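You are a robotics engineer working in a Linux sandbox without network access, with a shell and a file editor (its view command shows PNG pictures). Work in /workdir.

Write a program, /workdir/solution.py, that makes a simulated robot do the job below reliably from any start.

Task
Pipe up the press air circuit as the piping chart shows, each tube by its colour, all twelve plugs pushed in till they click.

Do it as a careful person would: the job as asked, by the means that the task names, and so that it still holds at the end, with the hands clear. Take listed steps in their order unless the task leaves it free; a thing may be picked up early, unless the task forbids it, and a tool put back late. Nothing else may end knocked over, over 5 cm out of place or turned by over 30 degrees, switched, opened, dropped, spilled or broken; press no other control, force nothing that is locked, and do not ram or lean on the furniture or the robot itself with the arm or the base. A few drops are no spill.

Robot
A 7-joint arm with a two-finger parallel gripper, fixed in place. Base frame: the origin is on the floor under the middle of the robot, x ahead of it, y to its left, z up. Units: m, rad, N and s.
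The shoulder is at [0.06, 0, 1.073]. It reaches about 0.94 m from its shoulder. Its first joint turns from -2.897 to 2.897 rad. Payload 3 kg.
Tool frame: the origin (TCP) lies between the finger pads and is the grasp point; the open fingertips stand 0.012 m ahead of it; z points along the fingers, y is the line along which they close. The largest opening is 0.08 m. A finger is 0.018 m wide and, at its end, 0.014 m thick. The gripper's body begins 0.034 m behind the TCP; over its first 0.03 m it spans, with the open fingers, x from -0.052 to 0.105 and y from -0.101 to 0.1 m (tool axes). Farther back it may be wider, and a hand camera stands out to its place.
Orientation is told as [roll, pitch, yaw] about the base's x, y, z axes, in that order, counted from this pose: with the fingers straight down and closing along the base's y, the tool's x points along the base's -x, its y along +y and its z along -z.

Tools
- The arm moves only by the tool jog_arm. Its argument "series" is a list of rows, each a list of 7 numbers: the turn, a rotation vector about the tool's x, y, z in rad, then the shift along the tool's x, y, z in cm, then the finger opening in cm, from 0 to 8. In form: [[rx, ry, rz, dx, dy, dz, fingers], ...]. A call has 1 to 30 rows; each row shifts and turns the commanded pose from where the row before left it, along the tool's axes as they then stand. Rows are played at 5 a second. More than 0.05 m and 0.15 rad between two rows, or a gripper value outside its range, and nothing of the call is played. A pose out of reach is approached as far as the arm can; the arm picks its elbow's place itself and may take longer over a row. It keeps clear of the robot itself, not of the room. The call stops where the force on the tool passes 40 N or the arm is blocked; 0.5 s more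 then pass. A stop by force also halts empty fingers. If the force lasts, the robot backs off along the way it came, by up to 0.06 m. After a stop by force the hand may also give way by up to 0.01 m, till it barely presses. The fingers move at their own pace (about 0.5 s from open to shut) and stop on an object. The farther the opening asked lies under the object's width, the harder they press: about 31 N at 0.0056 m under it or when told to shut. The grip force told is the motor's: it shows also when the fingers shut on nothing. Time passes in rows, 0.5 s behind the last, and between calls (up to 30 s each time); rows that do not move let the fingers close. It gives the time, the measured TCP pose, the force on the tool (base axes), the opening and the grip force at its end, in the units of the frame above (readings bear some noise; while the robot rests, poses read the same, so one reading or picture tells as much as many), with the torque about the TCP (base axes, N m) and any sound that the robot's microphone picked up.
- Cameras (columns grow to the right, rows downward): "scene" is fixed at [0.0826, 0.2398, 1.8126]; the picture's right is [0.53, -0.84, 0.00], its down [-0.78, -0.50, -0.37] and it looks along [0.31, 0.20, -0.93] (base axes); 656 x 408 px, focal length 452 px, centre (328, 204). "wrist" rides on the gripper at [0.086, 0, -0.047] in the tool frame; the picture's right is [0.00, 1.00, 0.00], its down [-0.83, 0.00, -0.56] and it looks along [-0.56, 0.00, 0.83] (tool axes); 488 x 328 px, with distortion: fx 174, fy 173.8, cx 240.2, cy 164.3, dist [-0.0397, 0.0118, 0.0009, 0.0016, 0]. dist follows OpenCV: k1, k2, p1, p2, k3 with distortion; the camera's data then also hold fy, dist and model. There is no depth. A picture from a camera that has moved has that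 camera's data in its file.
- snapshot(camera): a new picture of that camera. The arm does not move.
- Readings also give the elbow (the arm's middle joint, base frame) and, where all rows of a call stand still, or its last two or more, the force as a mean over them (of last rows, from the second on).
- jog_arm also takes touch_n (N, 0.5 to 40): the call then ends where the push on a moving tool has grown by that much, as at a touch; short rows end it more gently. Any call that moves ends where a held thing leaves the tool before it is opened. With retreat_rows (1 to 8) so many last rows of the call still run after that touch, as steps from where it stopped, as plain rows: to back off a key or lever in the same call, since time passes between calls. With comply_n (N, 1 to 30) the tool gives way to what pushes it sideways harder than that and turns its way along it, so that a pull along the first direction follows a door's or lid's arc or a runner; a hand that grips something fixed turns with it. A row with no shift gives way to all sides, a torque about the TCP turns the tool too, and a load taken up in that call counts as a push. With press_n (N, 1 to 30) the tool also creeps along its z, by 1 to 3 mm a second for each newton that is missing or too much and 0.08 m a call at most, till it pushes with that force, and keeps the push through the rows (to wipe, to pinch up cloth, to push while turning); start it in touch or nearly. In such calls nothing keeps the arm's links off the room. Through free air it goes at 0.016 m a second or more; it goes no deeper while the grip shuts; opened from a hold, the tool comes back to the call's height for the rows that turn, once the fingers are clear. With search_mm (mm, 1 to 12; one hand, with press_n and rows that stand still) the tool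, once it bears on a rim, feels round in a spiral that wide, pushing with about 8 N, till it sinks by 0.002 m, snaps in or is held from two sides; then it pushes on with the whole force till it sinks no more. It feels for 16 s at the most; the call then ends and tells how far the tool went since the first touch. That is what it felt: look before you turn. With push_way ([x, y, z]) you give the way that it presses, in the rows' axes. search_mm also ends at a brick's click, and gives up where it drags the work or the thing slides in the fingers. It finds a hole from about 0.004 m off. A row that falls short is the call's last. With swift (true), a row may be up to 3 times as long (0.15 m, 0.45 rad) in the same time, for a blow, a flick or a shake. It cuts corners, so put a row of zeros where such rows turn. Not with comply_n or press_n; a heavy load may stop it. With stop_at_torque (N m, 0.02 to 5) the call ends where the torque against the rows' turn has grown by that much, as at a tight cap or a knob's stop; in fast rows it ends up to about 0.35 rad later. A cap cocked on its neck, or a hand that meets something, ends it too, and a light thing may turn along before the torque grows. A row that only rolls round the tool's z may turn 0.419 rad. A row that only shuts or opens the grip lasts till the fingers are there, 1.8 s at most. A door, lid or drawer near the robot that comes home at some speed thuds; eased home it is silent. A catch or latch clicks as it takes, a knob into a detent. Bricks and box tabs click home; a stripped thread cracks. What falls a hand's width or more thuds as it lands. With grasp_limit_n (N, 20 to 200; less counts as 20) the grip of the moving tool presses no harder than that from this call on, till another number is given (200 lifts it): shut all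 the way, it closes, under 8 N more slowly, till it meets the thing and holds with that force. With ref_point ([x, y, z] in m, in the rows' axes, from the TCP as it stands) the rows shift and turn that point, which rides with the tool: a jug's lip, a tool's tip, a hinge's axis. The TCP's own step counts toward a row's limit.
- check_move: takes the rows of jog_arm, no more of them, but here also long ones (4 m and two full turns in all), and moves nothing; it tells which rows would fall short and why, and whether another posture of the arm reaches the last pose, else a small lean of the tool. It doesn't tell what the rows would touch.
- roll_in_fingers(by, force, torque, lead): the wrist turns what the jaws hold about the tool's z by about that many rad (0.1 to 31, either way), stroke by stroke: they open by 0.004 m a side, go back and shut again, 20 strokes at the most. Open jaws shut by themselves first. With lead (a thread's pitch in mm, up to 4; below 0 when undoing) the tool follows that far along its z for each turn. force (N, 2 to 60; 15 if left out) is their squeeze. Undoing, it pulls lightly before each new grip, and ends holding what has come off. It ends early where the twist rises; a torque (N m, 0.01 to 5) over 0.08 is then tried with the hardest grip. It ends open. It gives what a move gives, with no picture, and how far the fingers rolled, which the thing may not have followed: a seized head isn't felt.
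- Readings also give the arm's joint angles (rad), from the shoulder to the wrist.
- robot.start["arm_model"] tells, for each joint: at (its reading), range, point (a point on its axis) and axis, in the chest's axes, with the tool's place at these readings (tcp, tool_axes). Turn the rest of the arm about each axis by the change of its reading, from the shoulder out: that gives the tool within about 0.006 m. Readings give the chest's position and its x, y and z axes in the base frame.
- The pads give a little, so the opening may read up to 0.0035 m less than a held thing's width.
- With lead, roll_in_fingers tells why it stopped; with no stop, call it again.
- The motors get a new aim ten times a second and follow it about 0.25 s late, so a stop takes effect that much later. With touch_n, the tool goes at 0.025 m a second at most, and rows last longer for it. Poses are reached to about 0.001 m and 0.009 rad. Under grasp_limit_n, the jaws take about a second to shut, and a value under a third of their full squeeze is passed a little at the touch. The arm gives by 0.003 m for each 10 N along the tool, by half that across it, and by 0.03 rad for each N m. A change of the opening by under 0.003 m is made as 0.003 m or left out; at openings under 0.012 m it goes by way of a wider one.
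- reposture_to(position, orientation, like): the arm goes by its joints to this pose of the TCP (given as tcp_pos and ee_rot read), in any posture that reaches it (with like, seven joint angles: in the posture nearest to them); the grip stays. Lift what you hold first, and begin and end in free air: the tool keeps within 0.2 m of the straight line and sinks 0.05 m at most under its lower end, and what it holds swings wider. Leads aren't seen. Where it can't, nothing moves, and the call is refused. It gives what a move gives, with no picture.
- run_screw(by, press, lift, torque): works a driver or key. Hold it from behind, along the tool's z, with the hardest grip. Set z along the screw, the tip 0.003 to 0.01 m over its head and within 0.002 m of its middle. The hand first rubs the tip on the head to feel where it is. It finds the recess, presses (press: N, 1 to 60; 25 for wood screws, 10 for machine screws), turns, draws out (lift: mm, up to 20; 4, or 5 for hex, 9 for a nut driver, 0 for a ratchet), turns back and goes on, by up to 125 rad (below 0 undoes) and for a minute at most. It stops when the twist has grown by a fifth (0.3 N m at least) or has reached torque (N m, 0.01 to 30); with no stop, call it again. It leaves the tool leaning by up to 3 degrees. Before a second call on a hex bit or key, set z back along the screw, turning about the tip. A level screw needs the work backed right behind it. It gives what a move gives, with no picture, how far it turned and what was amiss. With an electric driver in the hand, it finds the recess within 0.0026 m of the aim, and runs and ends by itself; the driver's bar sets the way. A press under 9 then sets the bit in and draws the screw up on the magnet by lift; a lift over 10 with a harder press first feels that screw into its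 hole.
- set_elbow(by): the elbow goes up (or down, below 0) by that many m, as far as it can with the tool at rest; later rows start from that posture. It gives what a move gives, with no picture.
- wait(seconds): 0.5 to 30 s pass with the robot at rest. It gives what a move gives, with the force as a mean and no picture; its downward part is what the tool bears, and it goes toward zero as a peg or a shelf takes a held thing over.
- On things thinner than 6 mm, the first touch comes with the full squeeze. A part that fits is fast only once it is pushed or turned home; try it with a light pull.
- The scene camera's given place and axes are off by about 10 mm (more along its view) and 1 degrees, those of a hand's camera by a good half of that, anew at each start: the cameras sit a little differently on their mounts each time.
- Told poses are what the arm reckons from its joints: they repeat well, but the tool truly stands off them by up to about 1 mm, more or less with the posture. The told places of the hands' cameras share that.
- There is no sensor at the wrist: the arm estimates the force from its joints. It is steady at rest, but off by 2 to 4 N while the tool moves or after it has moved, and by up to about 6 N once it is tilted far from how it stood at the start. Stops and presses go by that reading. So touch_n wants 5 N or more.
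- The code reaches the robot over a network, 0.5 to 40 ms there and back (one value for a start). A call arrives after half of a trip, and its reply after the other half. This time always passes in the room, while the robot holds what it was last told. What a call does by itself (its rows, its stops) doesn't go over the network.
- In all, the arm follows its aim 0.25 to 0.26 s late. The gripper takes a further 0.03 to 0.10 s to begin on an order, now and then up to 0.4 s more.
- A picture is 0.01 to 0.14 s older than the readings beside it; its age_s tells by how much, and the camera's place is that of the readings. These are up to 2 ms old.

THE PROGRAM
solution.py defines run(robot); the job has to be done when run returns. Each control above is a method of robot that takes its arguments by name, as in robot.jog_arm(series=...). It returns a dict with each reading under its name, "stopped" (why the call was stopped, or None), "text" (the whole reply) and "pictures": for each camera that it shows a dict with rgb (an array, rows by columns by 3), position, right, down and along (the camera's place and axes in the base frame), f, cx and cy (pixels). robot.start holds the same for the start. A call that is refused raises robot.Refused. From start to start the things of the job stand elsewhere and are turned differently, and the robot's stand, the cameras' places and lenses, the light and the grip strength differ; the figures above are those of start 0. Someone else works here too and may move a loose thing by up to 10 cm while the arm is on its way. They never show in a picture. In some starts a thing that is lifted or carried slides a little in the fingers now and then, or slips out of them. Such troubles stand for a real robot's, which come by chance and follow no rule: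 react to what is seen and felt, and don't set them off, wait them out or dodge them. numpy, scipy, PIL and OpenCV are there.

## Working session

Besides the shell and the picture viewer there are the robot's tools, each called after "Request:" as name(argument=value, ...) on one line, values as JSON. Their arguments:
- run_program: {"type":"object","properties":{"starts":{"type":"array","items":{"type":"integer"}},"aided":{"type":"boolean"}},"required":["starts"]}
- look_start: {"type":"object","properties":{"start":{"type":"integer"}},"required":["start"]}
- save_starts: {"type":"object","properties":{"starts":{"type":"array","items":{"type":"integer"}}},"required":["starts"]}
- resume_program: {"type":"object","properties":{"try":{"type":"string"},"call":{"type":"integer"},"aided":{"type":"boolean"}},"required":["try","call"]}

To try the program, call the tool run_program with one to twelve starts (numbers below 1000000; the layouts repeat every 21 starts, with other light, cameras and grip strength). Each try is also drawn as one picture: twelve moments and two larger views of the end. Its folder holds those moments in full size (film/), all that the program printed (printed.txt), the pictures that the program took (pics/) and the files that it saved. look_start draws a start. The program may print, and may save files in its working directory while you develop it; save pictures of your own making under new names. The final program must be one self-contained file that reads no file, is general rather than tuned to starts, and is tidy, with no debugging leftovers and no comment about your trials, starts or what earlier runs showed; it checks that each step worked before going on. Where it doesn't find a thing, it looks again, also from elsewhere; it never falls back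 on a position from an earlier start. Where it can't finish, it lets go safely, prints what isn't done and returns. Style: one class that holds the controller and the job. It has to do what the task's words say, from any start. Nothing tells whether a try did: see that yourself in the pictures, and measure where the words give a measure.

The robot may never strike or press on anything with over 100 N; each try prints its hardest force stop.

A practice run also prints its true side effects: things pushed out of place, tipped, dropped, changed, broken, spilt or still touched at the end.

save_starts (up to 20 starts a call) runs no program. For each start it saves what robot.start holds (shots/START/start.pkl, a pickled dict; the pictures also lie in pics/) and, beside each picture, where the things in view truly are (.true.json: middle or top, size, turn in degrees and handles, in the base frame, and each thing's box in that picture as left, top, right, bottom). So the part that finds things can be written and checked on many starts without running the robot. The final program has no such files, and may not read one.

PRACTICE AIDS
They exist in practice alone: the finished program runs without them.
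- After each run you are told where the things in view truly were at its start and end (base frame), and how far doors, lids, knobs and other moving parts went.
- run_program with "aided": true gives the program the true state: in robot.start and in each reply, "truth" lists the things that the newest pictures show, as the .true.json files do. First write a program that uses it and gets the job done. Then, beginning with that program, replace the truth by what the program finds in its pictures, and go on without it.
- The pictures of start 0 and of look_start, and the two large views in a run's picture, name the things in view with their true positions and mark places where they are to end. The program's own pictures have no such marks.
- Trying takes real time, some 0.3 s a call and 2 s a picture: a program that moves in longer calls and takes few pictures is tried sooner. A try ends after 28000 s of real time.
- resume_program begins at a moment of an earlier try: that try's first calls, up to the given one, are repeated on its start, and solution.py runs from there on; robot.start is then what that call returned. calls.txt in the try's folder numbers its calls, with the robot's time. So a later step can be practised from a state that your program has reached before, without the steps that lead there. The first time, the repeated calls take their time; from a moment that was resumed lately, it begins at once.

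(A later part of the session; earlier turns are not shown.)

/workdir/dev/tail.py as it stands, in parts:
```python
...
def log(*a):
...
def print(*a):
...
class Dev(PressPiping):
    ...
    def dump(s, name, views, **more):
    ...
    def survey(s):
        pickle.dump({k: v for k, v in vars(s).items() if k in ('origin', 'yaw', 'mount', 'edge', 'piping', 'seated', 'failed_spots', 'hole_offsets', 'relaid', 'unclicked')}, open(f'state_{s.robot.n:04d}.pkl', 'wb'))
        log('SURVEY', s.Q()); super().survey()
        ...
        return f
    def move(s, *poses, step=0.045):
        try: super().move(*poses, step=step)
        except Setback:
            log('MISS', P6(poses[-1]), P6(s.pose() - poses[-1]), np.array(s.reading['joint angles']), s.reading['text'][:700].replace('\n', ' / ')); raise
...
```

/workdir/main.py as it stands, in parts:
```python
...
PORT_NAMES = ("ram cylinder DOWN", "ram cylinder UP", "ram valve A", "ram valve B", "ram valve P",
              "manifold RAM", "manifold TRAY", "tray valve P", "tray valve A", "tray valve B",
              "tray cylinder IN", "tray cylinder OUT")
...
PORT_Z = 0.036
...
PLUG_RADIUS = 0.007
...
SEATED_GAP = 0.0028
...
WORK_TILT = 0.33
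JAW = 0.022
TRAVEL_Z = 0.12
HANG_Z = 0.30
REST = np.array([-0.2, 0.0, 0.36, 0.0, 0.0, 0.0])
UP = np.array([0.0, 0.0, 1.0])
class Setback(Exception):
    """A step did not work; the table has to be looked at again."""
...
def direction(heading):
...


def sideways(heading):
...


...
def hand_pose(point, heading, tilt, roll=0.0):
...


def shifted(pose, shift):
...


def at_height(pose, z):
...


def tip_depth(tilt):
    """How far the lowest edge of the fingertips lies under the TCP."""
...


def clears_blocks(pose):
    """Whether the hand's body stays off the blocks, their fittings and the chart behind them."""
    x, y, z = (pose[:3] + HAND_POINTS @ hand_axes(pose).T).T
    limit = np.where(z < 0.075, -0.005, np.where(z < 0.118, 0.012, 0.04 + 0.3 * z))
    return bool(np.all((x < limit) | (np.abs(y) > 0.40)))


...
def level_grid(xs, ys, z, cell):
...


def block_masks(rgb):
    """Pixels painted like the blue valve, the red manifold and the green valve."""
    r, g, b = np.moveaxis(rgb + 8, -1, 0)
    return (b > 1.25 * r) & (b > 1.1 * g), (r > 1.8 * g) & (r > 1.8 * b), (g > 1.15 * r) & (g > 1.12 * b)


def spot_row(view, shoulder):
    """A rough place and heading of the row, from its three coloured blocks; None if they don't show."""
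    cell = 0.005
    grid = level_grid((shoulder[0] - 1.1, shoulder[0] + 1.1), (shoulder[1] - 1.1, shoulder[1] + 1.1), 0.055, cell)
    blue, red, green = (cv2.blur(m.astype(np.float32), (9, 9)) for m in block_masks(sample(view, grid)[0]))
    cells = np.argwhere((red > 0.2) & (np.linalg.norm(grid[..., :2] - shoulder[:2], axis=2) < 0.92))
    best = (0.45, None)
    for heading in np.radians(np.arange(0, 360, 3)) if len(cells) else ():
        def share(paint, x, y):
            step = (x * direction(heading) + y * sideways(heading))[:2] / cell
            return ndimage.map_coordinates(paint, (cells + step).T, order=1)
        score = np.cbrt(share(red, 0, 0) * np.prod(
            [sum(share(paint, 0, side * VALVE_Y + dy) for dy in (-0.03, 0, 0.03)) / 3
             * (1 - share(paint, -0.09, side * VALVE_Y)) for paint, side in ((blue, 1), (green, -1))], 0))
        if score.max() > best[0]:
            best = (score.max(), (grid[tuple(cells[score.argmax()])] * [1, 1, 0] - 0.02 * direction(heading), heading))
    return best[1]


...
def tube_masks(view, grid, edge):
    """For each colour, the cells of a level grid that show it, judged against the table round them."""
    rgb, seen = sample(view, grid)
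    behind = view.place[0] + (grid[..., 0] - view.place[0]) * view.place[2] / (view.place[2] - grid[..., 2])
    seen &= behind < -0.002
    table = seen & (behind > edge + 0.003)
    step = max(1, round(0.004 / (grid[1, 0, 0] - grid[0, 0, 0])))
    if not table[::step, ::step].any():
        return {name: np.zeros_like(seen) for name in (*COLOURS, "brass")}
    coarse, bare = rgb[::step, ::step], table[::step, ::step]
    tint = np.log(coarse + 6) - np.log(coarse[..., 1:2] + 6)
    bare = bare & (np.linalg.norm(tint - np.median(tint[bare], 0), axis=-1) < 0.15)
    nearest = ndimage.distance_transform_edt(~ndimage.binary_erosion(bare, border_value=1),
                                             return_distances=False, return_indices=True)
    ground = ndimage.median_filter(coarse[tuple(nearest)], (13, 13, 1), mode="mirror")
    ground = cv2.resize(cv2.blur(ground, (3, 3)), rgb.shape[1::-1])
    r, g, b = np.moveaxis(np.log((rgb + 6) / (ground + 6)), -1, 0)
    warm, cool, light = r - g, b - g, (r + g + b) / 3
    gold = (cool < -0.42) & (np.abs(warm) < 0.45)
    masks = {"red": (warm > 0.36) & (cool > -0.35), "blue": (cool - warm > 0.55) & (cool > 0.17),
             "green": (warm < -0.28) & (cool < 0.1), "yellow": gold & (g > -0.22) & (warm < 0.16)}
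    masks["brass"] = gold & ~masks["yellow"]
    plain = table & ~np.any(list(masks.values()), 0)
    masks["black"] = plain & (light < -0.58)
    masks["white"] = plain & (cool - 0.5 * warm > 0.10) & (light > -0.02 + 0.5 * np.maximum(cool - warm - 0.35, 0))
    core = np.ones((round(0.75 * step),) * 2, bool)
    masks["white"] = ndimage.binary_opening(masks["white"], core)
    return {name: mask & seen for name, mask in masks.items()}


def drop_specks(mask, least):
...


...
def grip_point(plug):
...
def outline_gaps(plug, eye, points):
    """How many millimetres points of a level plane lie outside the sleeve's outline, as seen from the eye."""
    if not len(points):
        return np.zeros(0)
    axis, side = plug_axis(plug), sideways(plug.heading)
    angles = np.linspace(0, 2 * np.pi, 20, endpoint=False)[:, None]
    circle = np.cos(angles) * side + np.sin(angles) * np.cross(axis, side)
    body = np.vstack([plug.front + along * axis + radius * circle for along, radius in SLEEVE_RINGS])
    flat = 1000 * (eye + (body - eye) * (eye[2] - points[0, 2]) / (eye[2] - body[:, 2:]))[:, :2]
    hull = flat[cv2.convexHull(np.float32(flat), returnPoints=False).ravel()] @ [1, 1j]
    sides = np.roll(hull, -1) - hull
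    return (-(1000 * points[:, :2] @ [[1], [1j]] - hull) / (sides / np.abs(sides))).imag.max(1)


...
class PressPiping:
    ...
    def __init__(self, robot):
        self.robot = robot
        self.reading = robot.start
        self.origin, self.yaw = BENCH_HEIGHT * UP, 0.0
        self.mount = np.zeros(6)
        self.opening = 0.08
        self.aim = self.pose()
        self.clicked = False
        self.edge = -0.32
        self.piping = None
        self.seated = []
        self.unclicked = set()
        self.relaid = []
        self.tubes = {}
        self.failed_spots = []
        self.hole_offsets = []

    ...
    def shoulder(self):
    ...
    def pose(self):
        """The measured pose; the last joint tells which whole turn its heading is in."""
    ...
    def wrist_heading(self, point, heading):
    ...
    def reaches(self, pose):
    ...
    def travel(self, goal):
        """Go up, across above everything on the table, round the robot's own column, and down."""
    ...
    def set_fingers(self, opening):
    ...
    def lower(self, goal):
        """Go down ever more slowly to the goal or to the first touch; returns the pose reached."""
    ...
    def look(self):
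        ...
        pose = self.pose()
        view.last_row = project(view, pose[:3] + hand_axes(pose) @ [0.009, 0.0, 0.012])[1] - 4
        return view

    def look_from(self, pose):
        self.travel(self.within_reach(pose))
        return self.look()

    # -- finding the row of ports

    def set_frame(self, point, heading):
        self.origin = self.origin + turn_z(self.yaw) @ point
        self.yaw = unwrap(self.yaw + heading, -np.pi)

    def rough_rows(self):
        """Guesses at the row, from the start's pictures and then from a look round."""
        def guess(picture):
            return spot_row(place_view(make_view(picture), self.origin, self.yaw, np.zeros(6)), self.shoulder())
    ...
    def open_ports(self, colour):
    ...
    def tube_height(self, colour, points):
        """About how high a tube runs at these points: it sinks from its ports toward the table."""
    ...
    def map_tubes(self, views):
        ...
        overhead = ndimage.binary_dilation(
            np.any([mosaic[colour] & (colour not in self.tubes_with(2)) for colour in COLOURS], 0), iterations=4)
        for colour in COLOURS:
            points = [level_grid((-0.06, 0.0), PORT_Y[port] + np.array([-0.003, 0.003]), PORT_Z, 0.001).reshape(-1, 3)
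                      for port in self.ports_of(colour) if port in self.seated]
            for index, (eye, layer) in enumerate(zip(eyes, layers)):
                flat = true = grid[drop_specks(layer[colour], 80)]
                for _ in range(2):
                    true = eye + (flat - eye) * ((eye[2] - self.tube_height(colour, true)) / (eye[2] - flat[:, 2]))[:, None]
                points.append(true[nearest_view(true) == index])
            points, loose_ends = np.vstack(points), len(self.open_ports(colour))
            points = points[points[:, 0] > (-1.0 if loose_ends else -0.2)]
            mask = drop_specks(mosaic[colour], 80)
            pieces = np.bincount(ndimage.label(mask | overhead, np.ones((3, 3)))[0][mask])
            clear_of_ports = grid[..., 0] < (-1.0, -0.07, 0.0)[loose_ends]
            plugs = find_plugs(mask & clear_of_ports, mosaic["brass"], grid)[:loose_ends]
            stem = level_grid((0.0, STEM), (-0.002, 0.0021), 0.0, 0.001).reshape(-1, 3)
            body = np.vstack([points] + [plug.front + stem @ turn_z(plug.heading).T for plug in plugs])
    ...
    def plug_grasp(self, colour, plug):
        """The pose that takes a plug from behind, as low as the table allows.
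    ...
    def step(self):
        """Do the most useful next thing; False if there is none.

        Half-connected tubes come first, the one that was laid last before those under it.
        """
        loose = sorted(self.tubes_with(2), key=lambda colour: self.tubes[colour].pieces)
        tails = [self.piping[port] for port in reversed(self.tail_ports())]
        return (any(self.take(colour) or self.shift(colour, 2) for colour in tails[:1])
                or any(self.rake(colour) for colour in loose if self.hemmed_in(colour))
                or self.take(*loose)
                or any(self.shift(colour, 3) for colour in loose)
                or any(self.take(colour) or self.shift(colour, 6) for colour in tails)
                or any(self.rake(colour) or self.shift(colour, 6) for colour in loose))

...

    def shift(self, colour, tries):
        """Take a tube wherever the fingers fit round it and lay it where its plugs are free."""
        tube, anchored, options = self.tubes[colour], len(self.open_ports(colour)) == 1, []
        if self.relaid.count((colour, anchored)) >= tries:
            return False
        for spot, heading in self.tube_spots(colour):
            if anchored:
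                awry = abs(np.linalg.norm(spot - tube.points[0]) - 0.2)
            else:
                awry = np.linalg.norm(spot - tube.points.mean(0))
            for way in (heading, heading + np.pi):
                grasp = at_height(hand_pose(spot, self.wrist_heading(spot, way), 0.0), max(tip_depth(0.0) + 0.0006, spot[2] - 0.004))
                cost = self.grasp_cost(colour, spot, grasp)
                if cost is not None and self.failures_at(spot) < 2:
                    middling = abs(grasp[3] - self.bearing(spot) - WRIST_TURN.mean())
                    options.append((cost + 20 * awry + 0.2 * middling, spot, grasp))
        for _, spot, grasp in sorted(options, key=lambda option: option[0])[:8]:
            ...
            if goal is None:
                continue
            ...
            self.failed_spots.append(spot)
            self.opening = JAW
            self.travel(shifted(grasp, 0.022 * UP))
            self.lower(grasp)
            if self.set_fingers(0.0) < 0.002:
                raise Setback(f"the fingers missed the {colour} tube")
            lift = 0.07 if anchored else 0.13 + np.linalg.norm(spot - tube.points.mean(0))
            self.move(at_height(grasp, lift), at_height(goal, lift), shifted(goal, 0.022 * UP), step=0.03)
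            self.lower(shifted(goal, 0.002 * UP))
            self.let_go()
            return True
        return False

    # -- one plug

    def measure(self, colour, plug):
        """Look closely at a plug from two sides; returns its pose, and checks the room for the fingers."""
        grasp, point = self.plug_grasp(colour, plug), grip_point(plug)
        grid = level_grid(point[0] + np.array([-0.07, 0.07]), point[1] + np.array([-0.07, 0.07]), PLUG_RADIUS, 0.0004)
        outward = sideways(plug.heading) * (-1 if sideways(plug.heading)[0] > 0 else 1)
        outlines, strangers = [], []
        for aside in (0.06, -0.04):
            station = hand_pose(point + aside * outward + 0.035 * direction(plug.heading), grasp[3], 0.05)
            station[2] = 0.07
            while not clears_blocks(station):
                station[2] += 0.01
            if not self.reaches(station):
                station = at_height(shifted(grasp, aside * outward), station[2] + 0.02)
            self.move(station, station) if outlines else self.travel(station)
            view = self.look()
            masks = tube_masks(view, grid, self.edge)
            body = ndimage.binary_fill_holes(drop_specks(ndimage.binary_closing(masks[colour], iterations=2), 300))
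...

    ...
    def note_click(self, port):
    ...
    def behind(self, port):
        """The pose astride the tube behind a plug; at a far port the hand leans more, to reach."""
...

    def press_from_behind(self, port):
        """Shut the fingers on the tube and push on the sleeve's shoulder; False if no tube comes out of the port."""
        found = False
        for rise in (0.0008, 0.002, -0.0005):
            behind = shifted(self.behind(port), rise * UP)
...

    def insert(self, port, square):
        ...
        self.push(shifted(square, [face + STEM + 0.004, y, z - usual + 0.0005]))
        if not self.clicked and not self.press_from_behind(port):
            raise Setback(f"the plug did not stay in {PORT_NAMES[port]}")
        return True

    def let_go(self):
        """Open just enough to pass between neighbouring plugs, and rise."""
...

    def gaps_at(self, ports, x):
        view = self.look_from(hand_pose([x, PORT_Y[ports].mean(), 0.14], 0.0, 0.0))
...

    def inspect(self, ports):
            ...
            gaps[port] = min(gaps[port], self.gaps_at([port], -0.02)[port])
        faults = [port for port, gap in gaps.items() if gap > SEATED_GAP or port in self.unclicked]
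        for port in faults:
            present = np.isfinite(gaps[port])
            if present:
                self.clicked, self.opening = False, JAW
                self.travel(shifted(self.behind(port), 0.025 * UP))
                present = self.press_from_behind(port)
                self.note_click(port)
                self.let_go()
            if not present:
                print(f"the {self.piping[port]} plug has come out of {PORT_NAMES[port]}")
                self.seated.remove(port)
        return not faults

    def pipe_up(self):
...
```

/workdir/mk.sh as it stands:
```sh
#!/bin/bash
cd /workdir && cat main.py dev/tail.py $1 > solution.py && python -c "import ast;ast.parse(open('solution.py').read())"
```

View /workdir/v/b.png

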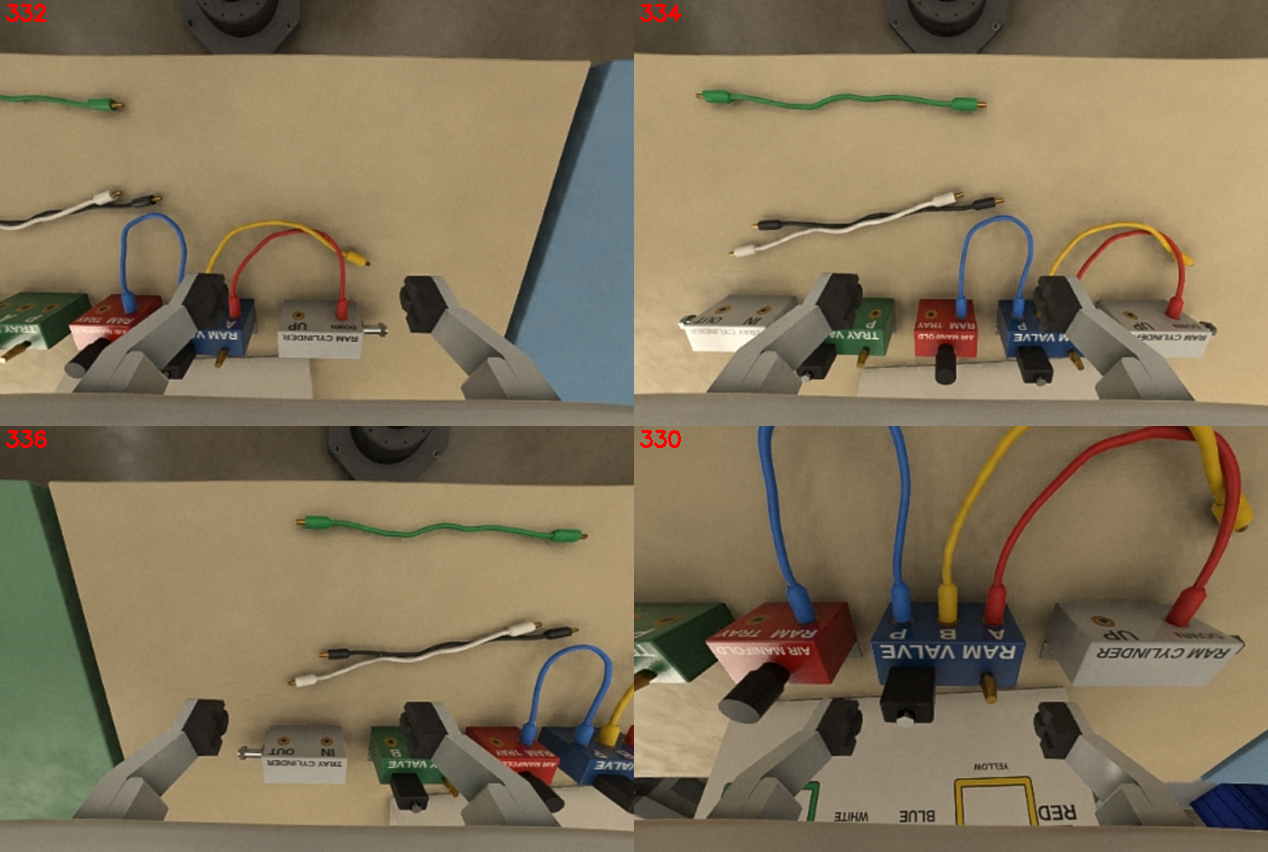

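```bash
cd /workdir && cp main.py dev/main_022.py && python - <<'E'
s=open('main.py').read()
def rep(a,b,n=1):
    global s
    assert s.count(a)==n,(a,s.count(a))
    s=s.replace(a,b)

rep('''def block_masks(rgb):''','''def along_rays(eye, points, z):
    """The points at a height on the lines from the eye through the given points."""
    return eye + (points - eye) * ((eye[2] - z) / (eye[2] - points[..., 2]))[..., None]


def block_masks(rgb):''')
rep('''    behind = view.place[0] + (grid[..., 0] - view.place[0]) * view.place[2] / (view.place[2] - grid[..., 2])
''','''    behind = along_rays(view.place, grid, 0.0)[..., 0]
''')
rep('''    flat = 1000 * (eye + (body - eye) * (eye[2] - points[0, 2]) / (eye[2] - body[:, 2:]))[:, :2]
''','''    flat = 1000 * along_rays(eye, body, points[0, 2])[:, :2]
''')
rep('''                    true = eye + (flat - eye) * ((eye[2] - self.tube_height(colour, true)) / (eye[2] - flat[:, 2]))[:, None]
''','''                    true = along_rays(eye, flat, self.tube_height(colour, true))
''')

# side views and locate
rep('''    def measure(self, colour, plug):
        """Look closely at a plug from two sides; returns its pose, and checks the room for the fingers."""
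        grasp, point = self.plug_grasp(colour, plug), grip_point(plug)
        grid = level_grid(point[0] + np.array([-0.07, 0.07]), point[1] + np.array([-0.07, 0.07]), PLUG_RADIUS, 0.0004)
        outward = sideways(plug.heading) * (-1 if sideways(plug.heading)[0] > 0 else 1)
        outlines, strangers = [], []
        for aside in (0.06, -0.04):
            station = hand_pose(point + aside * outward + 0.035 * direction(plug.heading), grasp[3], 0.05)
            station[2] = 0.07
            while not clears_blocks(station):
                station[2] += 0.01
            if not self.reaches(station):
                station = at_height(shifted(grasp, aside * outward), station[2] + 0.02)
            self.move(station, station) if outlines else self.travel(station)
            view = self.look()
            masks''','''    def measure(self, colour, plug):
        """Look closely at a plug from two sides; returns its pose, and checks the room for the fingers."""
        point = grip_point(plug)
        grid = grid_round(point, 0.07, PLUG_RADIUS, 0.0004)
        outlines, strangers = [], []
        for view in self.side_views(point, self.plug_grasp(colour, plug), 0.07):
            masks''')
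rep('''def along_rays(eye''','''def grid_round(point, span, z, cell):
    return level_grid((point[0] - span, point[0] + span), (point[1] - span, point[1] + span), z, cell)


def along_rays(eye''')
rep('''    grid = level_grid((shoulder[0] - 1.1, shoulder[0] + 1.1), (shoulder[1] - 1.1, shoulder[1] + 1.1), 0.055, cell)
''','''    grid = grid_round(shoulder, 1.1, 0.055, cell)
''')
rep('''    # -- finding the row of ports
''','''    def side_views(self, point, grasp, height):
        """Two pictures of a point that is to be grasped, from either side of the grasp."""
        outward = sideways(grasp[3]) * (-1 if sideways(grasp[3])[0] > 0 else 1)
        views = []
        for aside, go in ((0.06, self.travel), (-0.04, lambda goal: self.move(goal, goal))):
            station = at_height(hand_pose(point + aside * outward + 0.035 * direction(grasp[3]), grasp[3], 0.05), height)
            while not clears_blocks(station):
                station[2] += 0.01
            if not self.reaches(station):
                station = at_height(shifted(grasp, aside * outward), station[2] + 0.02)
            go(station)
            views.append(self.look())
        return views

    # -- finding the row of ports
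''')
rep('''    def shift(self, colour, tries):''','''    def locate(self, colour, spot, grasp):
        """Where a tube truly runs past a spot, at whatever height, from where two sights of it cross."""
        cell = 0.0008
        grid = grid_round(spot, 0.14, 0.005, cell)
        across, heights, _ = level_grid((-0.035, 0.035), (0.0, 0.075), 0.0, cell).reshape(-1, 3).T
        section = spot * [1, 1, 0] + np.outer(across, sideways(grasp[3])) + np.outer(heights, UP)
        for view in self.side_views(spot, grasp, 0.11):
            cells = (along_rays(view.place, section, 0.005) - grid[0, 0])[:, :2] / cell
            mask = drop_specks(tube_masks(view, grid, self.edge)[colour], 80)
            section = section[ndimage.map_coordinates(mask, cells.T, order=0)]
        if len(section) < 10:
            raise Setback(f"the {colour} tube is not where it was seen")
        nearest = section[np.linalg.norm(section - spot, axis=1).argmin()]
        return section[np.linalg.norm(section - nearest, axis=1) < 0.02].mean(0)

    def shift(self, colour, tries):''')
rep('''                grasp = at_height(hand_pose(spot, self.wrist_heading(spot, way), 0.0), max(tip_depth(0.0) + 0.0006, spot[2] - 0.004))
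''','''                grasp = tube_grasp(spot, self.wrist_heading(spot, way))
''')
rep('''def clears_blocks(pose):''','''def tube_grasp(point, heading):
    """The pose that takes a tube at a point from straight above."""
    return at_height(hand_pose(point, heading, 0.0), max(tip_depth(0.0) + 0.0006, point[2] - 0.002))


def clears_blocks(pose):''')
rep('''            self.opening = JAW
            self.travel(shifted(grasp, 0.022 * UP))
            self.lower(grasp)
            if self.set_fingers(0.0) < 0.002:
                raise Setback(f"the fingers missed the {colour} tube")
            lift = 0.07 if anchored else 0.13 + np.linalg.norm(spot - tube.points.mean(0))
            self.move(at_height(grasp, lift), at_height(goal, lift), shifted(goal, 0.022 * UP), step=0.03)
            self.lower(shifted(goal, 0.002 * UP))
''','''            self.opening = JAW
            grasp = tube_grasp(self.locate(colour, spot, grasp), grasp[3])
            self.move(at_height(grasp, self.pose()[2]), shifted(grasp, 0.022 * UP))
            self.lower(grasp)
            if self.set_fingers(0.0) < 0.002:
                raise Setback(f"the fingers missed the {colour} tube")
            if anchored:
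                lift = max(grasp[2] + 0.005, PORT_Z + 0.17 * np.linalg.norm(spot - tube.points[0]))
            else:
                lift = 0.13 + np.linalg.norm(spot - tube.points.mean(0))
            self.move(at_height(grasp, lift), at_height(goal, lift), shifted(goal, 0.022 * UP), step=0.03)
            self.lower(shifted(goal, 0.002 * UP))
''')

# inspection
rep('''        self.unclicked = set()
''','''        self.unclicked = set()
        self.pressed = []
''')
rep('''        faults = [port for port, gap in gaps.items() if gap > SEATED_GAP or port in self.unclicked]
        for port in faults:
            present = np.isfinite(gaps[port])
            if present:
                self.clicked, self.opening = False, JAW
                self.travel(shifted(self.behind(port), 0.025 * UP))
                present = self.press_from_behind(port)
                self.note_click(port)
                self.let_go()
            if not present:
                print(f"the {self.piping[port]} plug has come out of {PORT_NAMES[port]}")
                self.seated.remove(port)
        return not faults
''','''        faults = [port for port, gap in gaps.items() if gap > SEATED_GAP or port in self.unclicked]
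        for port in faults:
            if np.isinf(gaps[port]) or not self.press_again(port):
                print(f"the {self.piping[port]} plug has come out of {PORT_NAMES[port]}")
                self.seated.remove(port)
        return not faults
''')
rep('''    def gaps_at(self, ports, x):''','''    def press_again(self, port):
        """Press a doubtful plug home, but not so often as to kink its tube; False if it turns out to be gone."""
        unclicked = port in self.unclicked
        if self.pressed.count(port) >= (3 if unclicked else 1):
            return True
        self.pressed.append(port)
        self.clicked, self.opening = False, JAW
        self.travel(shifted(self.behind(port), 0.025 * UP))
        present = self.press_from_behind(port, PRESS_RISES if unclicked else PRESS_RISES[:1])
        if self.clicked:
            self.note_click(port)
        self.let_go()
        return present

    def gaps_at(self, ports, x):''')
rep('''    def press_from_behind(self, port):''','''    def press_from_behind(self, port, rises):''')
rep('''        for rise in (0.0008, 0.002, -0.0005):''','''        for rise in rises:''')
rep('''not self.press_from_behind(port):
            raise''','''not self.press_from_behind(port, PRESS_RISES):
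            raise''')
rep('''JAW = 0.022
''','''JAW = 0.022
PRESS_RISES = (0.0008, 0.002, -0.0005)
''')
open('main.py','w').write(s)

t=open('dev/tail.py').read()
t=t.replace("'relaid', 'unclicked')","'relaid', 'unclicked', 'pressed')")
t=t.replace('''    def move(s, *poses''','''    def locate(s, colour, spot, grasp):
        try: p = super().locate(colour, spot, grasp)
        finally: s.dump('locate', s.views[-2:], colour=colour, spot=spot, grasp=grasp)
        log('LOCATE', colour, spot * 1000, p * 1000); return p
    def move(s, *poses''',1)
open('dev/tail.py','w').write(t)
E
echo "RESUME = '/workdir/runs/022_start4/state_0330.pkl'" > dev/e3.py; ls runs/022_start4/state_033*; ls runs/022_start5/state_03*; ./mk.sh dev/e3.py
```

```text
runs/022_start4/state_0330.pkl
runs/022_start5/state_0317.pkl
runs/022_start5/state_0330.pkl
runs/022_start5/state_0343.pkl
runs/022_start5/state_0363.pkl
runs/022_start5/state_0377.pkl
```

Request:
resume_program(try="022_start4", call=330)

```text
start 4: the program ran to its end; ended at 998 s after 334 calls; force stops 0; side effects: none; picture: runs/023_start4/film.png
truly, at the start (base frame, m): yellow air tube middle [0.169, 0.542, 0.744]; yellow plug middle [0.065, 0.655, 0.747], turned -138.0 degrees; yellow plug middle [0.273, 0.429, 0.747], turned 43.0 degrees; blue air tube middle [0.23, 0.598, 0.744]; blue plug middle [0.114, 0.698, 0.747], turned 49.0 degrees; blue plug middle [0.346, 0.497, 0.747], turned -132.0 degrees; red air tube middle [0.399, 0.575, 0.744]; red plug middle [0.275, 0.666, 0.747], turned -127.0 degrees; red plug middle [0.524, 0.485, 0.747], turned 54.0 degrees; green air tube middle [0.44, 0.271, 0.744]; green plug middle [0.334, 0.383, 0.747], turned 44.0 degrees; green plug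 middle [0.545, 0.159, 0.747], turned -138.0 degrees; black air tube middle [0.523, 0.399, 0.744]; black plug middle [0.413, 0.506, 0.747], turned 44.0 degrees; black plug middle [0.638, 0.297, 0.747], turned -132.0 degrees; white air tube middle [0.567, 0.374, 0.747]
truly, at the end (base frame, m): yellow air tube middle [0.341, 0.638, 0.77]; yellow plug middle [0.354, 0.736, 0.776], turned -53.0 degrees; yellow plug middle [0.442, 0.647, 0.776], turned -120.0 degrees; blue air tube middle [0.435, 0.541, 0.769]; blue plug middle [0.523, 0.567, 0.776], turned -44.0 degrees; blue plug middle [0.468, 0.622, 0.776], turned -49.0 degrees; red air tube middle [0.308, 0.676, 0.769]; red plug middle [0.312, 0.779, 0.776], turned -43.0 degrees; red plug middle [0.417, 0.673, 0.776], turned -144.0 degrees; green air tube middle [0.648, 0.345, 0.77]; green plug middle [0.764, 0.327, 0.776], turned -43.0 degrees; green plug middle [0.633, 0.456, 0.776], turned 161.0 degrees; black air tube middle [0.637, 0.338, 0.774]; black plug middle [0.658, 0.431, 0.776], turned 140.0 degrees; black plug middle [0.722, 0.368, 0.776], turned 121.0 degrees; white air tube middle [0.525, 0.45, 0.773]
seated 12 calls 334 t 998 cpu 17 laying the yellow tube where its plugs are free|laying the yellow tube where its plugs are free|laying the white tube where its plugs are free|laying the yellow tube where its plugs are free
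```

```bash
cd /workdir && grep -n -A3 "laying" runs/023_start4/log.txt | cut -c1-200; cat dev/maps.py dev/around.py; python dev/maps.py $(ls runs/023_start4/map_*.png | head -8)
```

```text
4:[   8  526.3] SAY laying the yellow tube where its plugs are free
5-[  12  531.8] LOCATE yellow [-109.7   167.07   22.48] [-109.93  166.82   27.42]
6-[  14  535.9] LOWER [-109.9  166.8   25.4  -42.6    0.     0. ] [ 0.2 -0.2 -0.5 -0.1  0.3 -0.1] [-0.2  0.1 -0.5] 
7-[  17  541.3] LOWER [-113.   156.4   22.5  -21.7    0.     0. ] [ 0.3  0.4  0.5 -0.1 -0.2 -0.1] [-2.2  0.2  0.5] 
--
11:[  27  553.2] SAY laying the yellow tube where its plugs are free
12-[  31  559.3] LOCATE yellow [-136.95  188.74   15.83] [-138.9   188.07   29.38]
13-[  33  563.6] LOWER [-138.9  188.1   27.4  -71.     0.     0. ] [-0.9  0.6 -1.   0.2 -0.3  0. ] [0.9 0.4 1.7] 
14-[  36  569.8] LOWER [-143.6  171.1   15.8  -26.5    0.     0. ] [-1.1  0.4 -0.1  0.1  0.  -0.1] [-2.5  0.4 -0.4] 
--
48:[ 118  686.7] SAY laying the white tube where its plugs are free
49-[ 122  692.4] LOCATE white [-135.31  -63.54    5.  ] [-136.13  -63.89    9.65]
50-[ 124  696.5] LOWER [-136.1  -63.9   12.6  -67.3    0.     0. ] [-1.1  0.3 -0.2  0.   0.1 -0.2] [ 1.1 -1.2  2.6] 
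51-[ 127  704.1] LOWER [-217.   -60.    14.6  -82.1    0.     0. ] [ 0.3  0.3 -0.1 -0.4  0.1 -0.5] [0.7 0.4 2.1] 
--
117:[ 278  916.3] SAY laying the yellow tube where its plugs are free
118-[ 282  922.8] LOCATE yellow [-152.97  232.55    8.79] [-155.47  233.84   16.81]
119-[ 284  926.9] LOWER [-155.5  233.8   14.8   62.7    0.     0. ] [ 0.3 -0.8  0.4 -0.4 -0.2 -0.1] [1.1 0.2 0.5] 
120-[ 287  934.5] LOWER [-175.9  190.3   14.6  148.9    0.     0. ] [ 0.  -0.2  0.2  0.4  0.1  0. ] [ 0.8 -1.1 -0.4] 
import sys,cv2,numpy as np
# usage: maps.py [-m] files  (-m: masks too)
m='-m' in sys.argv; fs=[f for f in sys.argv[1:] if f!='-m']
ims=[]
for f in fs:
    im=cv2.imread(f); im=im[:, 60:-60] if m else im[:440,60:-60]
    im=im.copy(); cv2.putText(im,f[-24:],(5,20),0,0.6,(0,0,255),2); ims.append(im)
if len(ims)>1 and len(ims)%2: ims.append(np.zeros_like(ims[0]))
out=np.vstack([np.hstack(ims[i:i+2]) for i in range(0,len(ims),2)])
cv2.imwrite('/workdir/v/a.png',cv2.resize(out,None,fx=0.75,fy=0.75,interpolation=cv2.INTER_AREA))
import sys,glob,re
# prints map files before and after each SAY line matching a pattern
pat=sys.argv[1]; out=[]
for d in sorted(sum([glob.glob(f'/workdir/runs/{a}') for a in sys.argv[2:]],[])):
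    last=None;want=False
    for l in open(d+'/log.txt'):
        if '] MAP' in l:
            last=f"{d}/map_{int(l[1:5]):04d}.png"
            if want: out.append(last); want=False
        if '] SAY' in l and re.search(pat,l): out.append(last); want=True
print(*out)
```

View /workdir/v/a.png

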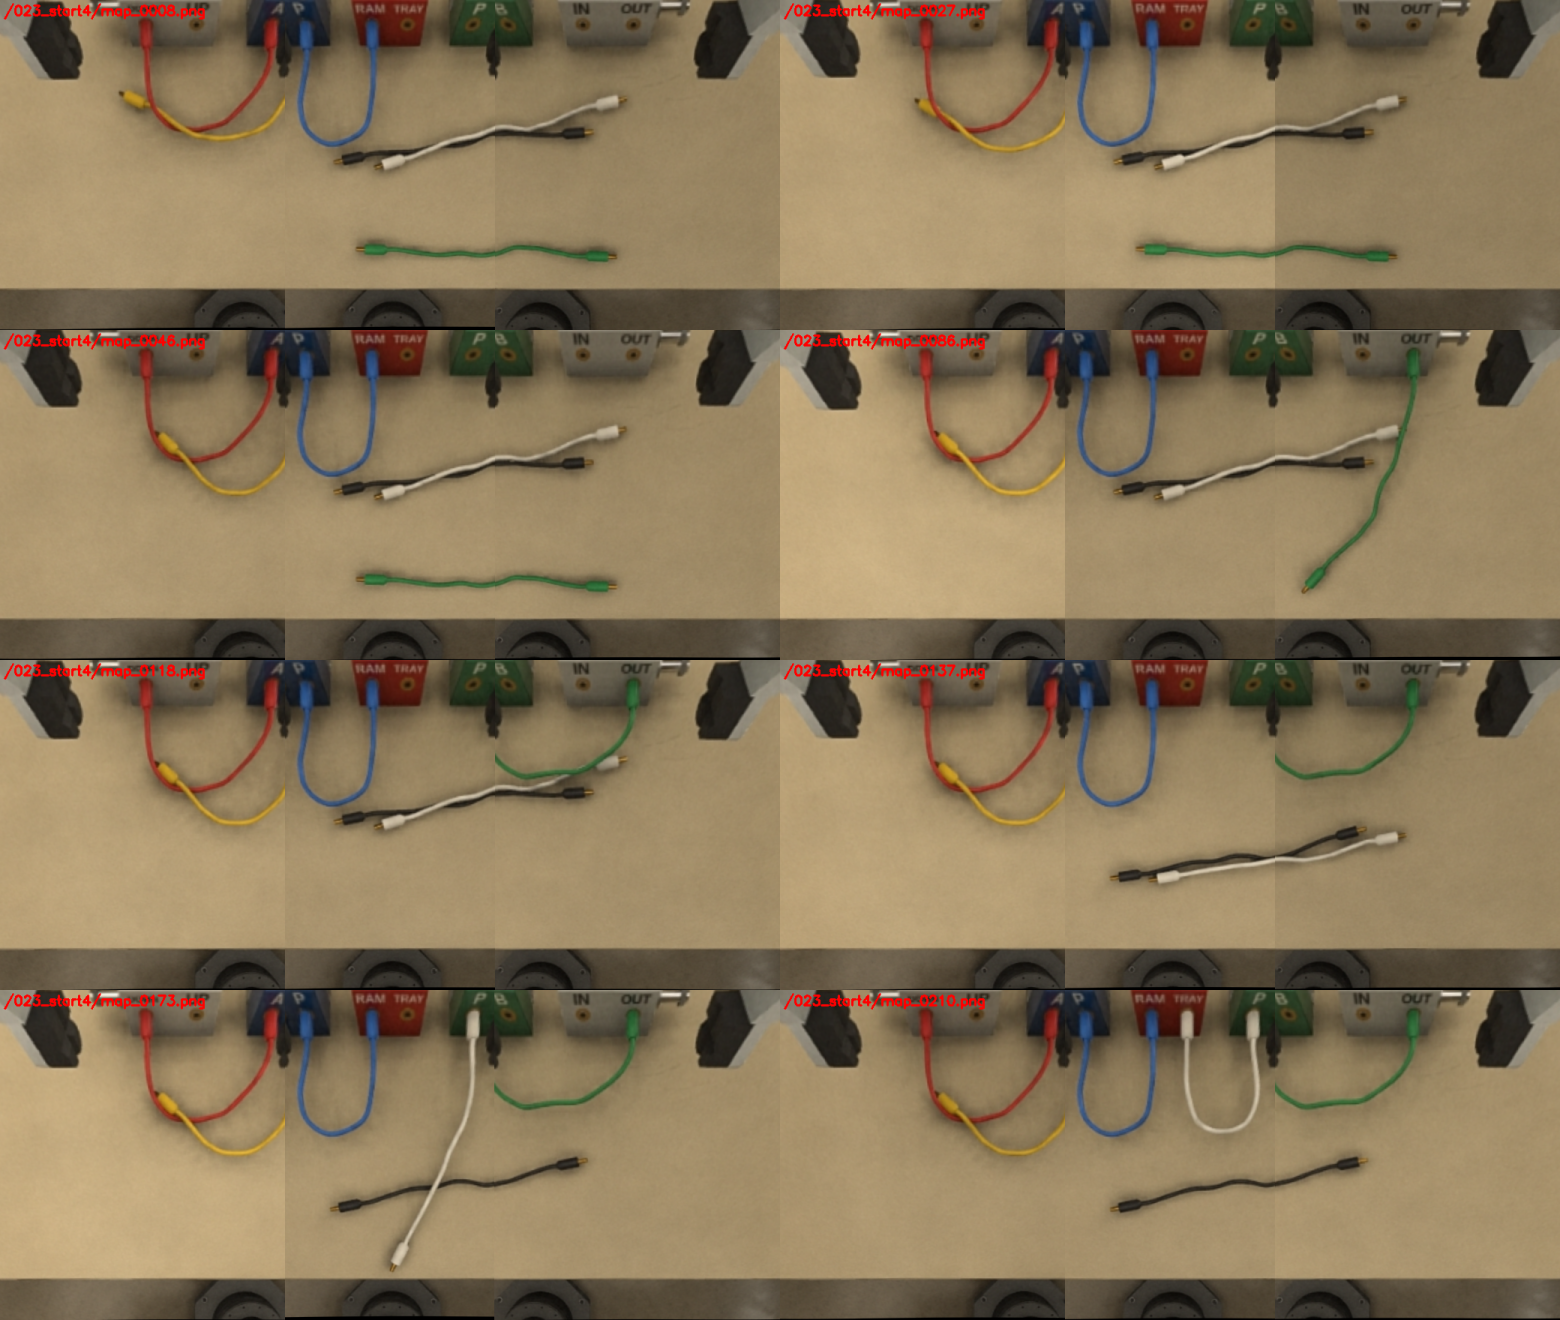

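```bash
cd /workdir && sed -i 's/self.take(colour) or self.shift(colour, 2) for colour in tails\[:1\]/self.take(colour) or self.shift(colour, 3) for colour in tails[:1]/; s/self.take(colour) or self.shift(colour, 6) for colour in tails)/self.take(colour) or self.shift(colour, 8) for colour in tails)/' main.py && cat > dev/e2.py <<'E'
# Recovery test: let go of the plug at random moments of the carry; falsify the hold.
_Dev = Dev
class Dropper(_Dev):
    left = 5
    def rng(s):
        if not hasattr(s, '_rng'): s._rng = np.random.default_rng(int(abs(s.origin[0]) * 1e6) + 1)
        return s._rng
    def pick(s, colour, plug):
        held, hold = super().pick(colour, plug)
        if s.rng().random() < 0.4:
            d = s.rng().normal(0, 0.002, 3) * [1, 0, 1]; hold.tip = hold.tip + d; log('SLIDE', d * 1000)
        return held, hold
    def carry_path(s, colour, held, ready):
        p = super().carry_path(colour, held, ready)
        first = len(s.open_ports(colour)) == 2
        if s.left and s.rng().random() < (0.25 if first else 0.45):
            s.left -= 1
            u = s.rng().uniform(0.5, len(p) - 1); k = int(u)
            s.move(*p[:k + 1], p[k] + (u - k) * (p[k + 1] - p[k]), step=0.035); log('DROP', colour, first, round(u, 1)); s.set_fingers(JAW); s.set_fingers(0.0)
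            raise Setback('TEST DROP')
        return p
Dev = Dropper
E
./mk.sh dev/e2.py
```

```text
(no output)
```

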